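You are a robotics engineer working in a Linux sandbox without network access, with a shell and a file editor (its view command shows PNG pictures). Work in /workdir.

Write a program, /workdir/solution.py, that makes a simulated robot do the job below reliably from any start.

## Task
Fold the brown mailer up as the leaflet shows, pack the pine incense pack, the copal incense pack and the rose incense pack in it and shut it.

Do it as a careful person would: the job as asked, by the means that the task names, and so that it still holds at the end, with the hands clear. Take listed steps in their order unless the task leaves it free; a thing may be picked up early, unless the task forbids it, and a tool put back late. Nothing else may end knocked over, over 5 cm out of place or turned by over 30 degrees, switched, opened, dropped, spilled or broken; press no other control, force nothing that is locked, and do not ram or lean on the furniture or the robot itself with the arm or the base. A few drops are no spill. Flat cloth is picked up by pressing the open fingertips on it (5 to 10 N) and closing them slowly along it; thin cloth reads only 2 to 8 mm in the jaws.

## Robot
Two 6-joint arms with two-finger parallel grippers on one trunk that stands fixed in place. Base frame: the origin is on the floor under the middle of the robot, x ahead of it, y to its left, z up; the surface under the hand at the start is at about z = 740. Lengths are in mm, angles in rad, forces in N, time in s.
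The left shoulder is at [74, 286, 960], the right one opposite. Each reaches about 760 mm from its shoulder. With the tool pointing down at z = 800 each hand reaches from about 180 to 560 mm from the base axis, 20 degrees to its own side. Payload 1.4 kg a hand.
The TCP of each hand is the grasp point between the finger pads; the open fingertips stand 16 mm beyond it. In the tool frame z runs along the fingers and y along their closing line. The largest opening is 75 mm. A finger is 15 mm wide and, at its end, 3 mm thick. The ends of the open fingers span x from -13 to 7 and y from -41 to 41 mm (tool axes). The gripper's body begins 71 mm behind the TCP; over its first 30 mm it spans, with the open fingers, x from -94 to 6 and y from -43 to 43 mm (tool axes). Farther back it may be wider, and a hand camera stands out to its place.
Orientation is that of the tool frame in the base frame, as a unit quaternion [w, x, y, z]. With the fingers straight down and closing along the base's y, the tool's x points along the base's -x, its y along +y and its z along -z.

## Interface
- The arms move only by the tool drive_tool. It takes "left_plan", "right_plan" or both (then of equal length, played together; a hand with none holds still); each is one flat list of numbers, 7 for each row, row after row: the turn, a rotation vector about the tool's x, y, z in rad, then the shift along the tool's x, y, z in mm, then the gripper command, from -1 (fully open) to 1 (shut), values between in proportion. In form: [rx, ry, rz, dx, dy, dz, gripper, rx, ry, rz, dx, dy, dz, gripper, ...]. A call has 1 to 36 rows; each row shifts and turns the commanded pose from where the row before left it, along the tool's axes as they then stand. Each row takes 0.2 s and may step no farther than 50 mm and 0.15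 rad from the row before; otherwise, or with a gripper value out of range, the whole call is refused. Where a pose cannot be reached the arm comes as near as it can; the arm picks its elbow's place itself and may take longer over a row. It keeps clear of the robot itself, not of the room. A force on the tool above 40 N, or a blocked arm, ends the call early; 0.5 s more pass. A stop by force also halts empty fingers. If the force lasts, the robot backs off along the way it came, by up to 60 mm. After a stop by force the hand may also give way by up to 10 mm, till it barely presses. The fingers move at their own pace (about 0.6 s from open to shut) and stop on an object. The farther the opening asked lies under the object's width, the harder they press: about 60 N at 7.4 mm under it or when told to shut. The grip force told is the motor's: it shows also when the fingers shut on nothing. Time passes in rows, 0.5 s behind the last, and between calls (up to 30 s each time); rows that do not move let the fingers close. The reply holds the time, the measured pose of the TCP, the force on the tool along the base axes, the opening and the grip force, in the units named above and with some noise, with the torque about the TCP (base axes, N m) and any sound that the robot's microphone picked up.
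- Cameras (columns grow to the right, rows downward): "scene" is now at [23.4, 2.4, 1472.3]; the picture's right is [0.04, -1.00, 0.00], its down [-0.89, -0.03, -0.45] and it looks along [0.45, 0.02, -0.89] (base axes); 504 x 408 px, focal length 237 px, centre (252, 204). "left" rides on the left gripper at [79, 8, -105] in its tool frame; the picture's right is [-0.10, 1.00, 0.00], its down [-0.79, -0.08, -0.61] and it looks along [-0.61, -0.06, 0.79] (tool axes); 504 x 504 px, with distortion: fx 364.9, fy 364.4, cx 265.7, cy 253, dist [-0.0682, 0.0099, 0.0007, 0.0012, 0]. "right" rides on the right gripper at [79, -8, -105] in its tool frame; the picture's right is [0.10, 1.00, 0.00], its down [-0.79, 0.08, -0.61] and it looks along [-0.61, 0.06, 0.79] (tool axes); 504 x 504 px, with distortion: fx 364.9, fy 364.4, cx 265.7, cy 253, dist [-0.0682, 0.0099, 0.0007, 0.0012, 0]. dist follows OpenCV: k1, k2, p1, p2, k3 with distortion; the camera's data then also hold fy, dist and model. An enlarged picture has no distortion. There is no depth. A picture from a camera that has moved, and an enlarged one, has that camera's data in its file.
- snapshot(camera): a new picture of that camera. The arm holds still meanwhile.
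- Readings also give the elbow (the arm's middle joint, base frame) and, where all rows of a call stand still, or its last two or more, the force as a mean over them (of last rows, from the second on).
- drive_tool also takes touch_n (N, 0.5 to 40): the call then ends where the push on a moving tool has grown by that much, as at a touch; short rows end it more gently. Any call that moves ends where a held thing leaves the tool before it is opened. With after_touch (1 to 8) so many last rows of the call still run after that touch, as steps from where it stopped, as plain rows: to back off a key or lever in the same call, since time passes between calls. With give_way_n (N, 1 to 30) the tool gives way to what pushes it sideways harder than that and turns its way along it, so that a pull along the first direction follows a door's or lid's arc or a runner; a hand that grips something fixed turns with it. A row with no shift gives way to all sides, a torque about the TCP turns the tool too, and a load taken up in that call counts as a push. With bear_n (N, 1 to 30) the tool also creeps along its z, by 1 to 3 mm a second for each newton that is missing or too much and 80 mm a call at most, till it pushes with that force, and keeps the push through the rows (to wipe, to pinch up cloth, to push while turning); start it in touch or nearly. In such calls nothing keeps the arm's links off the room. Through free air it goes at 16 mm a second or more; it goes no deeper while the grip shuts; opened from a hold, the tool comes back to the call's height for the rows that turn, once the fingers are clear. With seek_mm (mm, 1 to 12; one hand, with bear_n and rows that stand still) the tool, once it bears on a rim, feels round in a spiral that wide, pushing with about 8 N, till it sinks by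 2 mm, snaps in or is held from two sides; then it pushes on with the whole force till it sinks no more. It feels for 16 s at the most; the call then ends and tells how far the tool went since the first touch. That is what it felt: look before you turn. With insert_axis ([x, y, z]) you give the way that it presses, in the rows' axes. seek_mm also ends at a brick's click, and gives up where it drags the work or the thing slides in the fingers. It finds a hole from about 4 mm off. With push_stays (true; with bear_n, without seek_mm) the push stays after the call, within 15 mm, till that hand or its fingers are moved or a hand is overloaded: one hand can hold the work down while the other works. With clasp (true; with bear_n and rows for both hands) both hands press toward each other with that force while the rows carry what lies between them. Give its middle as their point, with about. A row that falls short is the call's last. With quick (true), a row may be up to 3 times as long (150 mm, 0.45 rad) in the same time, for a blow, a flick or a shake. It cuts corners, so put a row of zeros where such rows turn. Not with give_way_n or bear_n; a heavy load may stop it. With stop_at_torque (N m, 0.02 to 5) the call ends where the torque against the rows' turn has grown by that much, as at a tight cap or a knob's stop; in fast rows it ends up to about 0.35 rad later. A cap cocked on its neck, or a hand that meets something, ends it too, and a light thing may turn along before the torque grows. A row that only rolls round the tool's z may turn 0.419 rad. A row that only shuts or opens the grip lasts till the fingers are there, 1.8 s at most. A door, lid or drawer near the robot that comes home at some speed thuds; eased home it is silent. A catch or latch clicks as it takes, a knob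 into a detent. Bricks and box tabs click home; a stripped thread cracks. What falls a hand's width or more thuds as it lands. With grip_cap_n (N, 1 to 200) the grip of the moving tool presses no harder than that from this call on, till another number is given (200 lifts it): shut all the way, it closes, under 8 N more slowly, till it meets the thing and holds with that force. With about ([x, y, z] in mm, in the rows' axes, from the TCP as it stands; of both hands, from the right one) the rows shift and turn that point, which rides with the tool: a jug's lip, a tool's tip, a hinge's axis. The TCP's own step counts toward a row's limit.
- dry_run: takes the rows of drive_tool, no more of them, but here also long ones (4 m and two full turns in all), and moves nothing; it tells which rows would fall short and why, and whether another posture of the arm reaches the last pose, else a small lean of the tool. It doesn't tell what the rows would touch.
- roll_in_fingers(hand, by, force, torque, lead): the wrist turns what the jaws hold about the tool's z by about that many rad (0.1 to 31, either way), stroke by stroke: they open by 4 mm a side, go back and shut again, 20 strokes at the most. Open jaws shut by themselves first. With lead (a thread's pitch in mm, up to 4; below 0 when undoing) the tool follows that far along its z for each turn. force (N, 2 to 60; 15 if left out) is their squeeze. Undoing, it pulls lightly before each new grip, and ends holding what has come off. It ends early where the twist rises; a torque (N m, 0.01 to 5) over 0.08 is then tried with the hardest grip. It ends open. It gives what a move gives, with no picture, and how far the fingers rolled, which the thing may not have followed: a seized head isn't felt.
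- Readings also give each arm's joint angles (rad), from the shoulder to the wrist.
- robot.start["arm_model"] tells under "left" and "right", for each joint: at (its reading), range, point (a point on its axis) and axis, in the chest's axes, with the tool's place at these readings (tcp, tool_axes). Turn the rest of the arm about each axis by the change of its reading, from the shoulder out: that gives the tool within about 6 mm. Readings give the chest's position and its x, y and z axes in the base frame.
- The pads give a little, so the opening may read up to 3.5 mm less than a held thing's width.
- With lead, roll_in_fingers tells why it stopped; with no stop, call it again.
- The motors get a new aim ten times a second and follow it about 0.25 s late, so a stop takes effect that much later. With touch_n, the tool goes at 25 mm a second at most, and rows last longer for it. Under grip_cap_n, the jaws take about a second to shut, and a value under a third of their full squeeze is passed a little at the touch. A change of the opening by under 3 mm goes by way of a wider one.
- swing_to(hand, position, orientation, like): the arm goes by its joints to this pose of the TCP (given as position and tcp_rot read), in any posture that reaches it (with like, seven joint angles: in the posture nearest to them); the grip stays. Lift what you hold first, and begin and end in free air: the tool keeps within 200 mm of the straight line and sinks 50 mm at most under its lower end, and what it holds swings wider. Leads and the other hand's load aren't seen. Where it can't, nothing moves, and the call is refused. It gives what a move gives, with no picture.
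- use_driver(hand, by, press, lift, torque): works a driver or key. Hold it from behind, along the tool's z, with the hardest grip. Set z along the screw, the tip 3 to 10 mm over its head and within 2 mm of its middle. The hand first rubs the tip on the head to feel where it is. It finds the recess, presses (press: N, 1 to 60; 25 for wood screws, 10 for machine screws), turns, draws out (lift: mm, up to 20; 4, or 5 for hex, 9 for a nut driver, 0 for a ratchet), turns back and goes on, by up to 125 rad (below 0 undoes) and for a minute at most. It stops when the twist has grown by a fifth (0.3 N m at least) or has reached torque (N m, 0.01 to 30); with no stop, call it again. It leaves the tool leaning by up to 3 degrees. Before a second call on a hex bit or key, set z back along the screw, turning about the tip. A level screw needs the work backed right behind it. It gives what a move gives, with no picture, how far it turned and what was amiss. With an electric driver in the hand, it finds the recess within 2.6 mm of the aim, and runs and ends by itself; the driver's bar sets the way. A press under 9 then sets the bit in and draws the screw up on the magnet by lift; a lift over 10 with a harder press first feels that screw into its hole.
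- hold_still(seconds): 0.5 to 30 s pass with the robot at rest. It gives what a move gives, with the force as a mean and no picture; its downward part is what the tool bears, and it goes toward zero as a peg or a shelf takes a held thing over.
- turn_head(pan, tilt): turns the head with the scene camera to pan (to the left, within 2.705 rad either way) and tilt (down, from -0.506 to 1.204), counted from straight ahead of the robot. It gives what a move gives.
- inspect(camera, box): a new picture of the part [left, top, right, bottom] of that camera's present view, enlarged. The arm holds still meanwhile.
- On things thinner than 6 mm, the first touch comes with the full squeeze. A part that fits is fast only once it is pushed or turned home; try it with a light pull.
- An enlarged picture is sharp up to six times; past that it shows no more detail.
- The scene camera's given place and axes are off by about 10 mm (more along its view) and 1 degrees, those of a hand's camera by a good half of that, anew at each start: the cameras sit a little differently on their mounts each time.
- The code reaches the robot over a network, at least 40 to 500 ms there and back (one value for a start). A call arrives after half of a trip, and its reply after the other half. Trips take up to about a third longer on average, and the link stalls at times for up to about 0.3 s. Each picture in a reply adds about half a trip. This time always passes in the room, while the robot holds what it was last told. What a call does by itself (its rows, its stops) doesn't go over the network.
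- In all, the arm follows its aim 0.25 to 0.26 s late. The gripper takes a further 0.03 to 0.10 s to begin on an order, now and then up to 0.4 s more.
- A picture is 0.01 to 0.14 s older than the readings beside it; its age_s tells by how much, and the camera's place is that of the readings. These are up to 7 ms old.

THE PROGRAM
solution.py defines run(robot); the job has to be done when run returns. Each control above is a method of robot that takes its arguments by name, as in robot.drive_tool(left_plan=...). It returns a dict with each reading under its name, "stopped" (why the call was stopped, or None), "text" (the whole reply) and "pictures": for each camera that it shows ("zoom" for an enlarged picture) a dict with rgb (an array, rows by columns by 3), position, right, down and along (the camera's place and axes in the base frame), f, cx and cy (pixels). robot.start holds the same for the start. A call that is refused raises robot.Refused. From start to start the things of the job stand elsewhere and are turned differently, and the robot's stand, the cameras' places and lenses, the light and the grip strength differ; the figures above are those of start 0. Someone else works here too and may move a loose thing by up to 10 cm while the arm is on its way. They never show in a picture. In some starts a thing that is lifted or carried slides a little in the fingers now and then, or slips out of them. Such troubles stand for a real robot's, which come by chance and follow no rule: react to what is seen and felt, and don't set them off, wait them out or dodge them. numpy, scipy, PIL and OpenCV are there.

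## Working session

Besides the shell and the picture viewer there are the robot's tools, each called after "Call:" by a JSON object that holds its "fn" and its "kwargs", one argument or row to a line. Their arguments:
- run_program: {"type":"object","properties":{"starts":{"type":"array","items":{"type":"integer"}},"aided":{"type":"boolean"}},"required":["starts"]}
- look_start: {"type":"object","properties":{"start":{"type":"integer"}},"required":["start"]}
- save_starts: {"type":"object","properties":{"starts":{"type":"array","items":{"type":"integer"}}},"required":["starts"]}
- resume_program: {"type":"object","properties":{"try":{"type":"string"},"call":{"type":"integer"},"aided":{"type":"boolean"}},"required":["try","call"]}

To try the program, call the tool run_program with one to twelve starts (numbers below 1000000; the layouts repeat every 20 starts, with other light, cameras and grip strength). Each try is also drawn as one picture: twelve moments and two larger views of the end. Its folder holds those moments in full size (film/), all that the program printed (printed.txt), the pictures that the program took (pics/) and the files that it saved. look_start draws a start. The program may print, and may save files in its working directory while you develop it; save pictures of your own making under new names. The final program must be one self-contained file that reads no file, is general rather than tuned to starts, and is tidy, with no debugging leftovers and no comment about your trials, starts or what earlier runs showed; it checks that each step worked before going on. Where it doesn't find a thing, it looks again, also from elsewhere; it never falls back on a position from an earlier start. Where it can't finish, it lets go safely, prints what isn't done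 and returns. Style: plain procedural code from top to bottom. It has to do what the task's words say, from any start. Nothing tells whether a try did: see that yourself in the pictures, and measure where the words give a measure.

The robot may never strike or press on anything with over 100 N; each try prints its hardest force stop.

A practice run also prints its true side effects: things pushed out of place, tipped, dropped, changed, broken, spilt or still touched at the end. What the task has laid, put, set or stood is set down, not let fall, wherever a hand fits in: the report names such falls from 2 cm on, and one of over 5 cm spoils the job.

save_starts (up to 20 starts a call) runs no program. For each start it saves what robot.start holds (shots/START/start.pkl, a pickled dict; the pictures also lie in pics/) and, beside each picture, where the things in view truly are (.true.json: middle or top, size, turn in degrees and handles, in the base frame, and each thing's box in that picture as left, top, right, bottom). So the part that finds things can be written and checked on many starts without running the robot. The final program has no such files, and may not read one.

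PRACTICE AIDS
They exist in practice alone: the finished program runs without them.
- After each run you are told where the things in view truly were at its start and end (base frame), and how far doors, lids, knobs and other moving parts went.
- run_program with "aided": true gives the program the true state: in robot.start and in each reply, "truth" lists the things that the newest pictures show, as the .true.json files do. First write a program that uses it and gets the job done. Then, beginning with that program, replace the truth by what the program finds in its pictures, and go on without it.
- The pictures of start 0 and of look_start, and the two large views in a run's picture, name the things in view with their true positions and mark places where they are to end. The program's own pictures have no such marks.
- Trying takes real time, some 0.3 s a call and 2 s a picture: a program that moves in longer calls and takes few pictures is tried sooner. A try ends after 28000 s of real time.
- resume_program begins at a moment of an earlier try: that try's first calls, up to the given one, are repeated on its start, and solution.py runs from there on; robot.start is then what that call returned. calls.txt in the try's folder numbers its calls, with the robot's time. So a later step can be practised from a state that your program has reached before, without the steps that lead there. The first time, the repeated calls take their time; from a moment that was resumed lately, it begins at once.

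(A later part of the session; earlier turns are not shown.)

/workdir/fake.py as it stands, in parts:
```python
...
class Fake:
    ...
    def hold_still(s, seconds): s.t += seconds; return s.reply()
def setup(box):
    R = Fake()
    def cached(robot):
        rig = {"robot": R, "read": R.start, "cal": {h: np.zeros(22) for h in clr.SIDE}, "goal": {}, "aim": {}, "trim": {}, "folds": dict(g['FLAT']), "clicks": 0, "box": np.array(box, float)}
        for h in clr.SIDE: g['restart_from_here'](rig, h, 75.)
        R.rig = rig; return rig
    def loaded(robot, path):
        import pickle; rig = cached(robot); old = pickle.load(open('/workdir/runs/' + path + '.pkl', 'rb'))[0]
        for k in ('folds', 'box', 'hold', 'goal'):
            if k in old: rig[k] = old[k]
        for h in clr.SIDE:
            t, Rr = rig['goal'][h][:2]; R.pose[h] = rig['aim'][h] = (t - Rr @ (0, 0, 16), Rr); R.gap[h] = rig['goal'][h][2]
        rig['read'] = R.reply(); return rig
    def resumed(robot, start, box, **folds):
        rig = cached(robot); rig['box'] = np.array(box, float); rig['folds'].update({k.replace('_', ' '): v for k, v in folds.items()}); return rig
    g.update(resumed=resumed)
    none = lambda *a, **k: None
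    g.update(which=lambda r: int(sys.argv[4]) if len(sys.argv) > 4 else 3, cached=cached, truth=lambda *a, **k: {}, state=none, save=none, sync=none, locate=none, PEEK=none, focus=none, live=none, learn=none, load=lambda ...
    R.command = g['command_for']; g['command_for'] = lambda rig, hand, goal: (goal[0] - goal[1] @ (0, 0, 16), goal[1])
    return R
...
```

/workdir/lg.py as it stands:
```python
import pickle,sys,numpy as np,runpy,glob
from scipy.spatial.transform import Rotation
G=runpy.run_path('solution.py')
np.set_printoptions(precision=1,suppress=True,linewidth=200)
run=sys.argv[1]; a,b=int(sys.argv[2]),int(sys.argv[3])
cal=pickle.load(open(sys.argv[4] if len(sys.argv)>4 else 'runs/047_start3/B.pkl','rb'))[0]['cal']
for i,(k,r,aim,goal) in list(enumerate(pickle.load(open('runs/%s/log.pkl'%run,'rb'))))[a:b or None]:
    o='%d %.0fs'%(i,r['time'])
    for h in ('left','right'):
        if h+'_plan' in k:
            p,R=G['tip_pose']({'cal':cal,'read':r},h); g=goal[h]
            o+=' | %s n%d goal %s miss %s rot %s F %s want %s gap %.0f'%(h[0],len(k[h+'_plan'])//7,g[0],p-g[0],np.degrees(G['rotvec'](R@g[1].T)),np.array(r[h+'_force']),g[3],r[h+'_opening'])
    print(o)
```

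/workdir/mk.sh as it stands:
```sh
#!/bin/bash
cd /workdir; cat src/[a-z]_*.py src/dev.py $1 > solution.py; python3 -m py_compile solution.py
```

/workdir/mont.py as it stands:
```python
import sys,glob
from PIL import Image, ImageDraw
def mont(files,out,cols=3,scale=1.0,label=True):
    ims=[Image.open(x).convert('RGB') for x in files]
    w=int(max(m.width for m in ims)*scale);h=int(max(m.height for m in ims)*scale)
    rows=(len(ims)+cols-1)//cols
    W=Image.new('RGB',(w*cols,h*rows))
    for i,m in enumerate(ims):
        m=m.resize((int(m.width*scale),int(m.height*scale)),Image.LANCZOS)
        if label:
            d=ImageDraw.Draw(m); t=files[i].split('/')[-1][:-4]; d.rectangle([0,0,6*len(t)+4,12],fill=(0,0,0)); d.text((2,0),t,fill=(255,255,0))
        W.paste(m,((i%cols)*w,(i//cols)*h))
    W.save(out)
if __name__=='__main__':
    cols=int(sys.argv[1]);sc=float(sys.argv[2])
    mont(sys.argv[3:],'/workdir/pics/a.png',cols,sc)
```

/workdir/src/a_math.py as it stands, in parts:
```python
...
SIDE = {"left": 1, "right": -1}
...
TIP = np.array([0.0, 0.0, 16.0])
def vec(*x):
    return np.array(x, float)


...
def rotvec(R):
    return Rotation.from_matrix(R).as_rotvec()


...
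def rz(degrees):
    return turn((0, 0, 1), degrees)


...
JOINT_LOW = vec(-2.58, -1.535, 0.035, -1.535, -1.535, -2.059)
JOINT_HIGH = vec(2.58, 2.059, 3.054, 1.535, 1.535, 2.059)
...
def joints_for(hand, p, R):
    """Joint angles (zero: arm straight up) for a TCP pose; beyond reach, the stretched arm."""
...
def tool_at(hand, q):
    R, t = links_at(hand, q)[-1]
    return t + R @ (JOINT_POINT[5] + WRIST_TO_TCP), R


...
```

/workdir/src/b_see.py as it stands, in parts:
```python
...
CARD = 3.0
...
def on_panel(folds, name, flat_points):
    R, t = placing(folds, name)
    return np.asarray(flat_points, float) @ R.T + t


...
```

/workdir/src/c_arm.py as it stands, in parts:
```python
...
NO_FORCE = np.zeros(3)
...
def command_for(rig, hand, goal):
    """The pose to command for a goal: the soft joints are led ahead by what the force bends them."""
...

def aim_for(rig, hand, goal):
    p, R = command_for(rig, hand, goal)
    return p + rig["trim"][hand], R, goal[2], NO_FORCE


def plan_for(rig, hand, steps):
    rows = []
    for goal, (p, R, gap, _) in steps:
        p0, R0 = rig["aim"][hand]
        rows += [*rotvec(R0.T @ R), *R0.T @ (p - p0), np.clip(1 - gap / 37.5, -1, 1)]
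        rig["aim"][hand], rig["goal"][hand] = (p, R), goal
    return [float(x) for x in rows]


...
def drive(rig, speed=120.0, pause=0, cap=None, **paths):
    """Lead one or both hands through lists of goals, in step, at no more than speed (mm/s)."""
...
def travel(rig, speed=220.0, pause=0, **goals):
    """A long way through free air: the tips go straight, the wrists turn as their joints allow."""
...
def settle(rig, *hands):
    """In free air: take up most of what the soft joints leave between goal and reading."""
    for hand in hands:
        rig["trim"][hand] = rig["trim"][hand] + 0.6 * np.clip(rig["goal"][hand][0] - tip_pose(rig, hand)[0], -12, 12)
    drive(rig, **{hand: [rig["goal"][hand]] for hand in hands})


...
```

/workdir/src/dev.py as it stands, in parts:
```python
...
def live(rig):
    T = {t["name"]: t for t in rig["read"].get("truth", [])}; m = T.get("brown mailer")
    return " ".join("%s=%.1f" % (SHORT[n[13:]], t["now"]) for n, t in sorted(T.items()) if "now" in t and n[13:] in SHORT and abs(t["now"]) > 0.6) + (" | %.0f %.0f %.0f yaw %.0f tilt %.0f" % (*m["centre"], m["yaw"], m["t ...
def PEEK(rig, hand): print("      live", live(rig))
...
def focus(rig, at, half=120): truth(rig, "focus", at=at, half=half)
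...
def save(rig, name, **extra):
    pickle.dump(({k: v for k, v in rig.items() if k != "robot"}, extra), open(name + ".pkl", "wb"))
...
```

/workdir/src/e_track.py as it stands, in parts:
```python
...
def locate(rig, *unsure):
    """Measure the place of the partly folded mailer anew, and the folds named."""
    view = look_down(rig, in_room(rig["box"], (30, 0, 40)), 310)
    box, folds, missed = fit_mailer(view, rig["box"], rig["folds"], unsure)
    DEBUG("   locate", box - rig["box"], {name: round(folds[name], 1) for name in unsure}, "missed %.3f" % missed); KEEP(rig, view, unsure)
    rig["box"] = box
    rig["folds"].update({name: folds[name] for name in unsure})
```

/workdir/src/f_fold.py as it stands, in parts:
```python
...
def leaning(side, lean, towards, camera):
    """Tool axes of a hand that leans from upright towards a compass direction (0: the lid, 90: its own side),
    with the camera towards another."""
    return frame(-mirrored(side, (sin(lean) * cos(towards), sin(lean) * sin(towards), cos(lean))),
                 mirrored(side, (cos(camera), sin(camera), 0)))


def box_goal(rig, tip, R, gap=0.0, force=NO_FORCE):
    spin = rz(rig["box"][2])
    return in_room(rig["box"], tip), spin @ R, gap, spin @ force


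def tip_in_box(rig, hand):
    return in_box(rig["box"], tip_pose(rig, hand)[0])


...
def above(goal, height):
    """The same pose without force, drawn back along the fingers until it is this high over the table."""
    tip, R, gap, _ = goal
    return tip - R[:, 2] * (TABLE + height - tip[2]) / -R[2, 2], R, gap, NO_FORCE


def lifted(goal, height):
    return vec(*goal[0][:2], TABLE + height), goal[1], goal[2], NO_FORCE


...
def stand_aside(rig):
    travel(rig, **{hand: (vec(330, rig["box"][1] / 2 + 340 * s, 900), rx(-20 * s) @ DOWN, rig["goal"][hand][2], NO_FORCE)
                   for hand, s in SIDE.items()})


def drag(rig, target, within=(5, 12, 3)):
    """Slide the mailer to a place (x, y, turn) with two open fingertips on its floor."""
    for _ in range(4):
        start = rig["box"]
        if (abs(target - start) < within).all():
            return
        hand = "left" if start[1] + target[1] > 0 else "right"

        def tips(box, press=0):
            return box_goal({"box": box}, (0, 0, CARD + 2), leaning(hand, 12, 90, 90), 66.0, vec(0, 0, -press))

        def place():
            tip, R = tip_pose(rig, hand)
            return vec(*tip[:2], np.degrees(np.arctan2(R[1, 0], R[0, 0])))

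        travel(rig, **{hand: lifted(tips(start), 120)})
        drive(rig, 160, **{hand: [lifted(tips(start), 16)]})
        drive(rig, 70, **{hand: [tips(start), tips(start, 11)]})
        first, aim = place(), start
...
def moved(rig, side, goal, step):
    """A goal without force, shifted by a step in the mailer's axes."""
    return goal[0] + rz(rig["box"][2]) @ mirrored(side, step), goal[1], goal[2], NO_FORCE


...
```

```bash
cd /workdir
python3 - <<'E'
s=open('src/f_fold.py').read()
s=s.replace('''def drag(rig, target, within=(5, 12, 3)):
    """Slide''','''def drag(rig, target, within=(5, 12, 3), hand=None, R=None):
    """Slide''')
s=s.replace('''        hand = "left" if start[1] + target[1] > 0 else "right"

        def tips(box, press=0):
            return box_goal({"box": box}, (0, 0, CARD + 2), leaning(hand, 12, 90, 90), 66.0, vec(0, 0, -press))
''','''        hand = hand or ("left" if start[1] + target[1] > 0 else "right")

        def tips(box, press=0):
            return box_goal({"box": box}, (0, 0, CARD + 2), leaning(hand, 12, 90, 90) if R is None else R, 66.0, vec(0, 0, -press))
''')
open('src/f_fold.py','w').write(s)
E
cat > e.py <<'E'
T={s+"_"+n:90 for s in SIDE for n in ("outer","top","inner","front_ear","back_ear")}
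def main(robot):
    rig = resumed(robot, 3, (372, -5, -0.5), front=50, back=76, left_wing=-8, **T)
    def check(tag, *unsure):
        stand_aside(rig); locate(rig, *unsure); print(tag, "%.0fs" % rig["read"]["time"], end=" "); rig["read"] = robot.hold_still(seconds=0.5); PEEK(rig, 0)
        save(rig, tag)
    if rig["goal"]["left"][0][2] < 850:
        drive(rig, left=[moved(rig, "left", rig["goal"]["left"], (-10, 40, 60))], right=[above(rig["goal"]["right"], 30), moved(rig, "right", rig["goal"]["right"], (-45, 10, 120))])
    check("b", "front", "back")
    drag(rig, vec(365, 0, -90), (10, 15, 4), "left", leaning("left", 15, 180, 180))
    check("turned", "front", "back")
    def goal(hand, name, angle, force, clear=0):
        s = {"front": -1, "back": 1}[name]
        R = rz(90) @ leaning(hand, 66, 112, 190)
        tip = on_panel(dict(rig["folds"], **{name: angle}), name, (s * 108, 0, -3 - clear))
        return box_goal(rig, tip, R, 0.0, vec(-s * force, 0, -0.25 * force))
    far = dict(left=goal("left", "front", 48, 0, 14), right=goal("right", "back", 74, 0, 14))
    travel(rig, **{h: lifted(moved(rig, h, g, (25 * -SIDE[h], 0, 0)), 100) for h, g in far.items()})
    drive(rig, **{h: [g] for h, g in far.items()}); settle(rig, "left", "right")
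    focus(rig, (0, 0, 40), 130)
    drive(rig, 60, left=[goal("left", "front", 55, 1), goal("left", "front", 76, 4)], right=[goal("right", "back", 76, 0), goal("right", "back", 76, 4)])
    for force in (8, 14, 20, 24, 28, 32):
        drive(rig, 60, pause=1, left=[goal("left", "front", 82, force)], right=[goal("right", "back", 82, force)])
        print(force, *[(tip_in_box(rig, h), rig["read"][h + "_force"]) for h in SIDE], live(rig))
    drive(rig, 100, left=[goal("left", "front", 82, 0)], right=[goal("right", "back", 82, 0)])
    drive(rig, **{h: [g] for h, g in far.items()}); PEEK(rig, 0)
    check("clasped", "front", "back")
E
./mk.sh e.py; python3 fake.py 363 -10 -2 | tail -12; tail -3 runs/050_start3/calls.txt
```

```text
b 2s turned 18s 8 (array([-60.4,   0. ,  60.8]), [0, 0, 0]) (array([60.4,  0. , 60.8]), [0, 0, 0]) None
14 (array([-60.4,   0. ,  60.8]), [0, 0, 0]) (array([60.4,  0. , 60.8]), [0, 0, 0]) None
20 (array([-60.4,   0. ,  60.8]), [0, 0, 0]) (array([60.4,  0. , 60.8]), [0, 0, 0]) None
24 (array([-60.4,   0. ,  60.8]), [0, 0, 0]) (array([60.4,  0. , 60.8]), [0, 0, 0]) None
28 (array([-60.4,   0. ,  60.8]), [0, 0, 0]) (array([60.4,  0. , 60.8]), [0, 0, 0]) None
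32 (array([-60.4,   0. ,  60.8]), [0, 0, 0]) (array([60.4,  0. , 60.8]), [0, 0, 0]) None
clasped 39s fake ok, 39 s, 21 calls
168 281.1 s drive_tool
169 282.3 s drive_tool
170 282.4 s inspect
```

Call:
{"fn": "resume_program", "kwargs": {
  "try": "050_start3",
  "call": 169,
  "aided": true
}}

```text
start 3: the program ran to its end; ended at 285 s after 3 calls; force stops 0; side effects: none; picture: runs/051_start3/film.png
truly, at the start (base frame, mm): brown mailer middle [362.0, -10.0, 741.0], turned -93.0 degrees; pine incense pack middle [450.0, 313.0, 748.0], turned -72.0 degrees; brown mailer inside top [366.0, -10.0, 743.0], turned -93.0 degrees; copal incense pack middle [530.0, -226.0, 748.0], turned -79.0 degrees; rose incense pack middle [392.0, -311.0, 748.0], turned -89.0 degrees; brown mailer right inner wall middle [352.0, -236.0, 741.0], turned to -0.0 degrees (shut 90.0, open 0.0); brown mailer right wall top middle [353.0, -198.0, 741.0], turned to -0.0 degrees (shut 90.0, open 0.0); brown mailer right outer wall middle [355.0, -159.0, 741.0], turned to -0.0 degrees (shut 90.0, open 0.0); brown mailer right back ear middle [437.0, -145.0, 741.0], turned to 0.0 degrees (shut 90.0, open 0.0); brown mailer right front ear middle [275.0, -137.0, 741.0], turned to -0.0 degrees (shut 90.0, open 0.0); brown mailer right lid wing middle [519.0, -145.0, 741.0], turned to 0.0 degrees (shut 90.0, open 0.0); mould wall middle [377.0, -455.0, 763.0], turned -90.0 degrees; blue t-shirt middle [489.0, 640.0, 742.0], its own corners (two of the hem, then the upper outer ends) [[229.0, 822.0, 742.0], [229.0, 458.0, 743.0], [616.0, 365.0, 743.0], [616.0, 915.0, 743.0]], the middle of its top edge [713.0, 640.0, 742.0], 100% lying open; mould wall middle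 [346.0, -455.0, 763.0], turned -90.0 degrees; mould wall middle [408.0, -455.0, 763.0], turned -90.0 degrees; mould wall middle [315.0, -455.0, 763.0], turned -90.0 degrees
truly, at the end (base frame, mm): brown mailer middle [366.0, -5.0, 741.0], turned -92.0 degrees; pine incense pack middle [450.0, 313.0, 748.0], turned -72.0 degrees; brown mailer inside top [370.0, -5.0, 743.0], turned -92.0 degrees; copal incense pack middle [530.0, -226.0, 748.0], turned -79.0 degrees; brown mailer left back ear middle [405.0, 104.0, 779.0], turned to 89.2 degrees (shut 90.0, open 0.0); brown mailer left inner wall middle [369.0, 101.0, 779.0], turned to 94.4 degrees (shut 90.0, open 0.0); brown mailer back wall middle [422.0, -7.0, 776.0], turned to 76.3 degrees (shut 90.0, open 0.0); brown mailer left outer wall middle [370.0, 108.0, 777.0], turned to 89.4 degrees (shut 90.0, open 0.0); brown mailer left lid wing middle [448.0, 120.0, 853.0], turned to -8.2 degrees (shut 90.0, open 0.0); brown mailer left wall top middle [370.0, 105.0, 813.0], turned to 85.0 degrees (shut 90.0, open 0.0); brown mailer left front ear middle [316.0, 106.0, 781.0], turned to 89.0 degrees (shut 90.0, open 0.0); brown mailer lid middle [441.0, -8.0, 855.0], turned to 0.7 degrees (shut 90.0, open 0.0); brown mailer front wall middle [296.0, -3.0, 769.0], turned to 50.0 degrees (shut 90.0, open 0.0); brown mailer right back ear middle [398.0, -117.0, 779.0], turned to 89.3 degrees (shut 90.0, open 0.0); brown mailer right inner wall middle [363.0, -112.0, 779.0], turned to 101.4 degrees (shut 90.0, open 0.0); brown mailer right outer wall middle [363.0, -119.0, 777.0], turned to 89.5 degrees (shut 90.0, open 0.0)
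truly, parts that move: brown mailer right inner wall turns from 90 (shut) to 0 (open) degrees: -0 at the start, -0 to 101.4 on the way, 101.4 at the end; brown mailer right wall top turns from 90 (shut) to 0 (open) degrees: -0 at the start, -0 to 80.3 on the way, 80.3 at the end; brown mailer right outer wall turns from 90 (shut) to 0 (open) degrees: -0 at the start, -0 to 89.5 on the way, 89.5 at the end; brown mailer right back ear turns from 90 (shut) to 0 (open) degrees: 0 at the start, 0 to 89.3 on the way, 89.3 at the end; brown mailer right front ear turns from 90 (shut) to 0 (open) degrees: -0 at the start, -0 to -0 on the way, -0 at the end; brown mailer right lid wing turns from 90 (shut) to 0 (open) degrees: 0 at the start, 0 to 0 on the way, 0 at the end; brown mailer left wall top turns from 90 (shut) to 0 (open) degrees: 88.1 at the start, 85 to 88.1 on the way, 85 at the end; brown mailer left front ear turns from 90 (shut) to 0 (open) degrees: 88.1 at the start, 88.1 to 89 on the way, 89 at the end
   !! left hand out of reach, approached as far as the arm can: row 1 (row 1: joint 4 at its end (1 is at the shoulder); short by 11.0 mm and 0.0 rad)
   !! stopped in row 2 (right hand): the arm was blocked (hand on something outside); the commanded pose is now the measured one
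 left aim [ 70.  184.6  74.4] at [ 70.  184.6  74.4] F [0.0, 0.0, -0.4] gap 0.0 stopped in row 2 (right hand): the arm was blocked (hand on something outside); the commanded pose is now the measured one 
 right aim [48.8 66.5  9.6] at [48.8 66.5  9.6] F [0.6, 0.5, -0.9] gap 0.0 stopped in row 2 (right hand): the arm was blocked (hand on something outside); the commanded pose is now the measured one 
abort 285s | B=76.3 F=50.0 Lbe=89.2 Lfe=89.0 Li=94.4 Lw=-8.2 Lo=89.4 Lt=85.0 LID=0.7 Rbe=89.3 Ri=101.4 | 366 -5 741 yaw -92 tilt 0
EXC Failed('drive') [('main', 1263), ('drive', 1222)]
```

```bash
cd /workdir; python3 - <<'E'
s=open('src/c_arm.py').read()
old=s[s.index('def aim_for('):s.index('def plan_for(')]
new='''def within_reach(hand, p, R):
    """A pose that the joints allow: the fingertips stay where they are asked, the hand leans if it must."""
    q, low, high = joints_for(hand, p, R), np.maximum(JOINT_LOW, (-9, -9, 0.3, -9, -9, -9)) + 0.02, JOINT_HIGH - 0.02
    if ((q >= low) & (q <= high)).all():
        return p, R

    def misses(q):
        at, axes = tool_at(hand, q)
        return np.r_[at + axes @ TIP - p - R @ TIP, 25 * rotvec(axes @ R.T)]

    return tool_at(hand, least_squares(misses, np.clip(q, low + 1e-3, high - 1e-3), bounds=(low, high), max_nfev=20).x)


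def aim_for(rig, hand, goal):
    p, R = command_for(rig, hand, goal)
    return *within_reach(hand, p + rig["trim"][hand], R), goal[2], NO_FORCE


'''
open('src/c_arm.py','w').write(s.replace(old,new))
s=open('fake.py').read()
s=s.replace("    R.command = g['command_for'];","    g['within_reach'] = lambda hand, p, R: (p, R)\n    R.command = g['command_for'];")
open('fake.py','w').write(s)
E
sed -i 's/(372, -5, -0.5)/(374, -3, -1.5)/; s/right=\[above(rig\["goal"\]\["right"\], 30), moved/right=[above(rig["goal"]["right"], 35), moved/' e.py; ./mk.sh e.py; tail -3 runs/051_start3/calls.txt
```

```text
170 283.4 s hold_still
171 284.7 s drive_tool
172 284.8 s inspect
```

Call:
{"fn": "resume_program", "kwargs": {
  "try": "051_start3",
  "call": 171,
  "aided": true
}}

```text
start 3: the program ran to its end; ended at 353 s after 39 calls; force stops 0; side effects: none; picture: runs/052_start3/film.png
truly, at the start (base frame, mm): brown mailer middle [362.0, -10.0, 741.0], turned -93.0 degrees; pine incense pack middle [450.0, 313.0, 748.0], turned -72.0 degrees; brown mailer inside top [366.0, -10.0, 743.0], turned -93.0 degrees; copal incense pack middle [530.0, -226.0, 748.0], turned -79.0 degrees; rose incense pack middle [392.0, -311.0, 748.0], turned -89.0 degrees; brown mailer right inner wall middle [352.0, -236.0, 741.0], turned to -0.0 degrees (shut 90.0, open 0.0); brown mailer right wall top middle [353.0, -198.0, 741.0], turned to -0.0 degrees (shut 90.0, open 0.0); brown mailer right outer wall middle [355.0, -159.0, 741.0], turned to -0.0 degrees (shut 90.0, open 0.0); brown mailer right back ear middle [437.0, -145.0, 741.0], turned to 0.0 degrees (shut 90.0, open 0.0); brown mailer right front ear middle [275.0, -137.0, 741.0], turned to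 -0.0 degrees (shut 90.0, open 0.0); brown mailer right lid wing middle [519.0, -145.0, 741.0], turned to 0.0 degrees (shut 90.0, open 0.0); mould wall middle [377.0, -455.0, 763.0], turned -90.0 degrees; blue t-shirt middle [489.0, 640.0, 742.0], its own corners (two of the hem, then the upper outer ends) [[229.0, 822.0, 742.0], [229.0, 458.0, 743.0], [616.0, 365.0, 743.0], [616.0, 915.0, 743.0]], the middle of its top edge [713.0, 640.0, 742.0], 100% lying open; mould wall middle [346.0, -455.0, 763.0], turned -90.0 degrees; mould wall middle [408.0, -455.0, 763.0], turned -90.0 degrees; mould wall middle [315.0, -455.0, 763.0], turned -90.0 degrees
truly, at the end (base frame, mm): brown mailer middle [323.0, -7.0, 741.0], turned -93.0 degrees; pine incense pack middle [450.0, 313.0, 748.0], turned -72.0 degrees; brown mailer inside top [327.0, -7.0, 743.0], turned -93.0 degrees; copal incense pack middle [530.0, -226.0, 748.0], turned -79.0 degrees; rose incense pack middle [392.0, -311.0, 748.0], turned -89.0 degrees; mould wall middle [315.0, -455.0, 763.0], turned -90.0 degrees; mould wall middle [346.0, -455.0, 763.0], turned -90.0 degrees; mould wall middle [377.0, -455.0, 763.0], turned -90.0 degrees; mould wall middle [408.0, -455.0, 763.0], turned -90.0 degrees; rammer middle [446.0, -455.0, 771.0], turned -90.0 degrees; parts rack middle [420.0, -455.0, 749.0], turned -90.0 degrees; brown mailer right wall top middle [316.0, -119.0, 813.0], turned to 75.2 degrees (shut 90.0, open 0.0); rammer middle [486.0, -455.0, 771.0], turned -90.0 degrees; brown mailer left wall top middle [329.0, 105.0, 813.0], turned to 82.6 degrees (shut 90.0, open 0.0); brown mailer right outer wall middle [316.0, -121.0, 777.0], turned to 88.5 degrees (shut 90.0, open 0.0); brown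 mailer right inner wall middle [316.0, -114.0, 780.0], turned to 104.0 degrees (shut 90.0, open 0.0)
truly, parts that move: brown mailer right inner wall turns from 90 (shut) to 0 (open) degrees: -0 at the start, -0 to 104 on the way, 104 at the end; brown mailer right wall top turns from 90 (shut) to 0 (open) degrees: -0 at the start, -0 to 77.8 on the way, 75.2 at the end; brown mailer right outer wall turns from 90 (shut) to 0 (open) degrees: -0 at the start, -0 to 89.5 on the way, 88.5 at the end; brown mailer right back ear turns from 90 (shut) to 0 (open) degrees: 0 at the start, 0 to 89.3 on the way, 72.1 at the end; brown mailer right front ear turns from 90 (shut) to 0 (open) degrees: -0 at the start, -0 to 89.1 on the way, 88.3 at the end; brown mailer right lid wing turns from 90 (shut) to 0 (open) degrees: 0 at the start, 0 to 0 on the way, -0 at the end; brown mailer left back ear turns from 90 (shut) to 0 (open) degrees: 89.2 at the start, 58 to 89.2 on the way, 58 at the end; brown mailer back wall turns from 90 (shut) to 0 (open) degrees: 76.4 at the start, 0.6 to 76.4 on the way, 1.4 at the end
   locate [ 2.  -1.6  0.3] {'front': np.float64(48.7), 'back': np.float64(78.1)} missed 0.000
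b 292s       live Lw=-8.2 Lt=85.0 Rt=77.8 | 366 -5 741 yaw -92 tilt 0
   locate [53.  10.1 15.7] {} missed 0.018
   locate [13.3 15.   4. ] {} missed 0.019
   locate [9.6 1.3 8.4] {} missed 0.008
   locate [ 4.2 10.5 10.4] {} missed 0.011
EXC Failed('the mailer could not be moved into reach') [('main', 1278), ('drag', 930)]
```

```bash
cd /workdir; python3 lg.py 052_start3 2 9 | cut -c1-260; ls runs/052_start3/film runs/052_start3/pics | tr '\n' ' '; python3 mont.py 3 0.85 $(ls runs/052_start3/pics/*.png | tail -4 | head -2) $(ls runs/052_start3/film/*.png | sed -n '2,5p')
```

```text
2 296s | l n9 goal [376.   -4.6 860. ] miss [0.5 3.  3.4] rot [ 0.1  0.4 -0.1] F [-4.1  4.  -1.1] want [0. 0. 0.] gap 66
3 298s | l n4 goal [376.   -4.6 756. ] miss [ 3.8 -1.5  4.6] rot [-0.4  0.1  0.1] F [ 0.2 -1.1  0.7] want [0. 0. 0.] gap 66
4 299s | l n4 goal [376.   -4.6 745. ] miss [0.2 0.3 0.2] rot [ 0.1  0.  -0. ] F [ 2.1 -0.9 10.3] want [  0.   0. -11.] gap 66
5 303s | l n16 goal [361.3   1.6 745. ] miss [ 4.4 -8.1  0.3] rot [-2.2 -0.5  0.9] F [-2.2  1.5 11. ] want [  0.   0. -11.] gap 66
6 304s | l n1 goal [360.4  12.4 745. ] miss [  5.4 -18.8   1. ] rot [-3.5 -1.   0.2] F [ 4.3 -5.3  7.6] want [  0.   0. -11.] gap 66
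7 305s | l n1 goal [359.3  23.1 745. ] miss [  6.3 -24.6   1.2] rot [-5.2 -1.  -0.5] F [ 3.6 -6.2  6.7] want [  0.   0. -11.] gap 66
8 307s | l n8 goal [365.5  -1.8 860. ] miss [ 0.3  0.4 -2.2] rot [0.1 0.5 0.2] F [ 0.1  0.4 -2.5] want [0. 0. 0.] gap 66
runs/052_start3/film: 00_281s.png 01_281s.png 02_296s.png 03_296s.png 04_314s.png 05_314s.png 06_331s.png 07_331s.png 08_350s.png 09_350s.png 10_353s.png 11_353s.png  runs/052_start3/pics: 214_zoom.json 214_zoom.png 225_zoom.json 225_zoom.png 234_zoom.json 234_zoom.png 243_zoom.json 243_zoom.png 253_zoom.json 253_zoom.png 
```

View /workdir/pics/a.png

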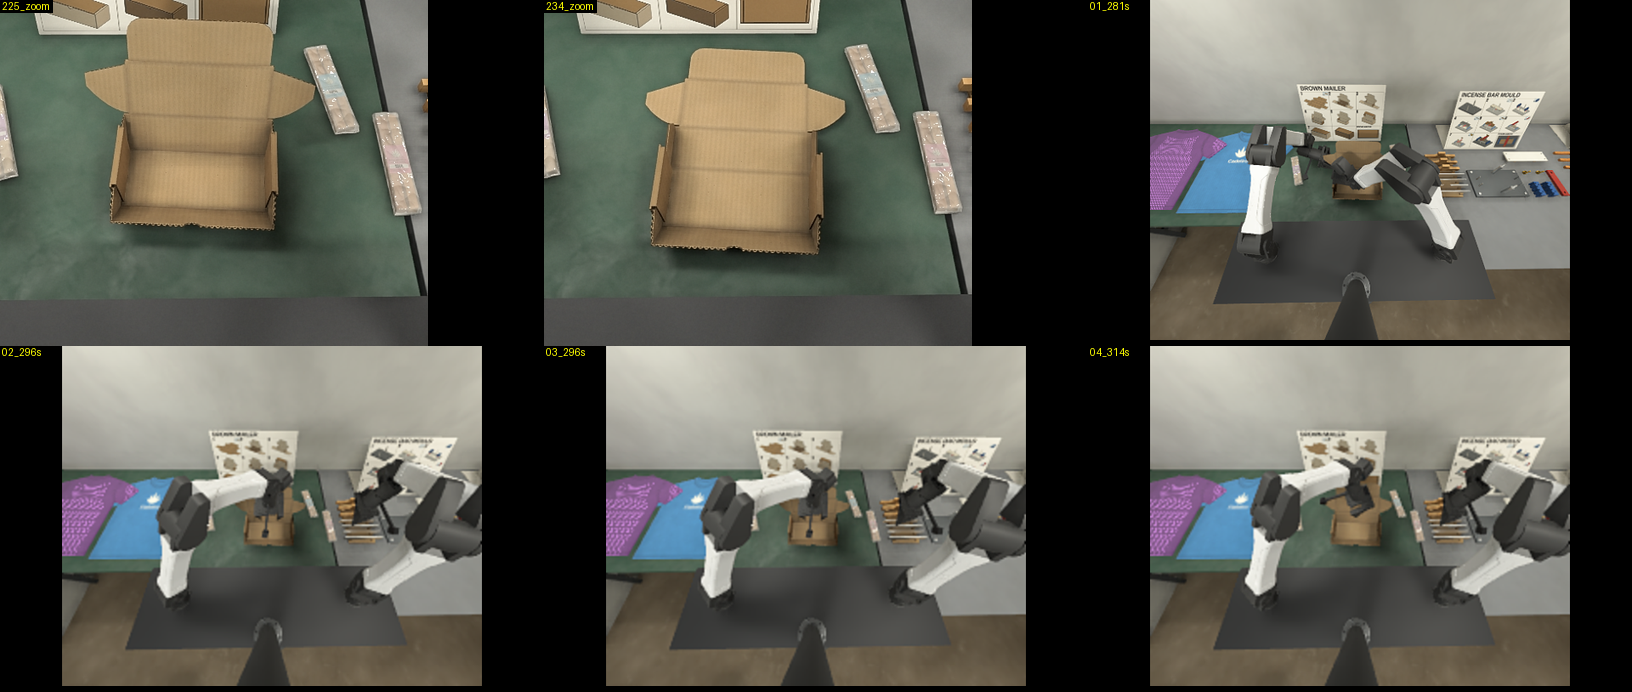

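```bash
cd /workdir && wc -l src/*.py e.py && ls
```

```text
  140 src/a_math.py
  235 src/b_see.py
  261 src/c_arm.py
   83 src/d_cal.py
  114 src/dev.py
   95 src/e_track.py
  340 src/f_fold.py
   27 e.py
 1295 total
__pycache__
cal0.py
clr.py
clrfit.py
e.py
fake.py
geo.py
hs.py
k0.py
kin.py
lg.py
mk.sh
mont.py
pics
ps.py
rect.py
runs
shots
solution.py
src
start0
state
t.py
tab.py
vis0.py
vt.py
```

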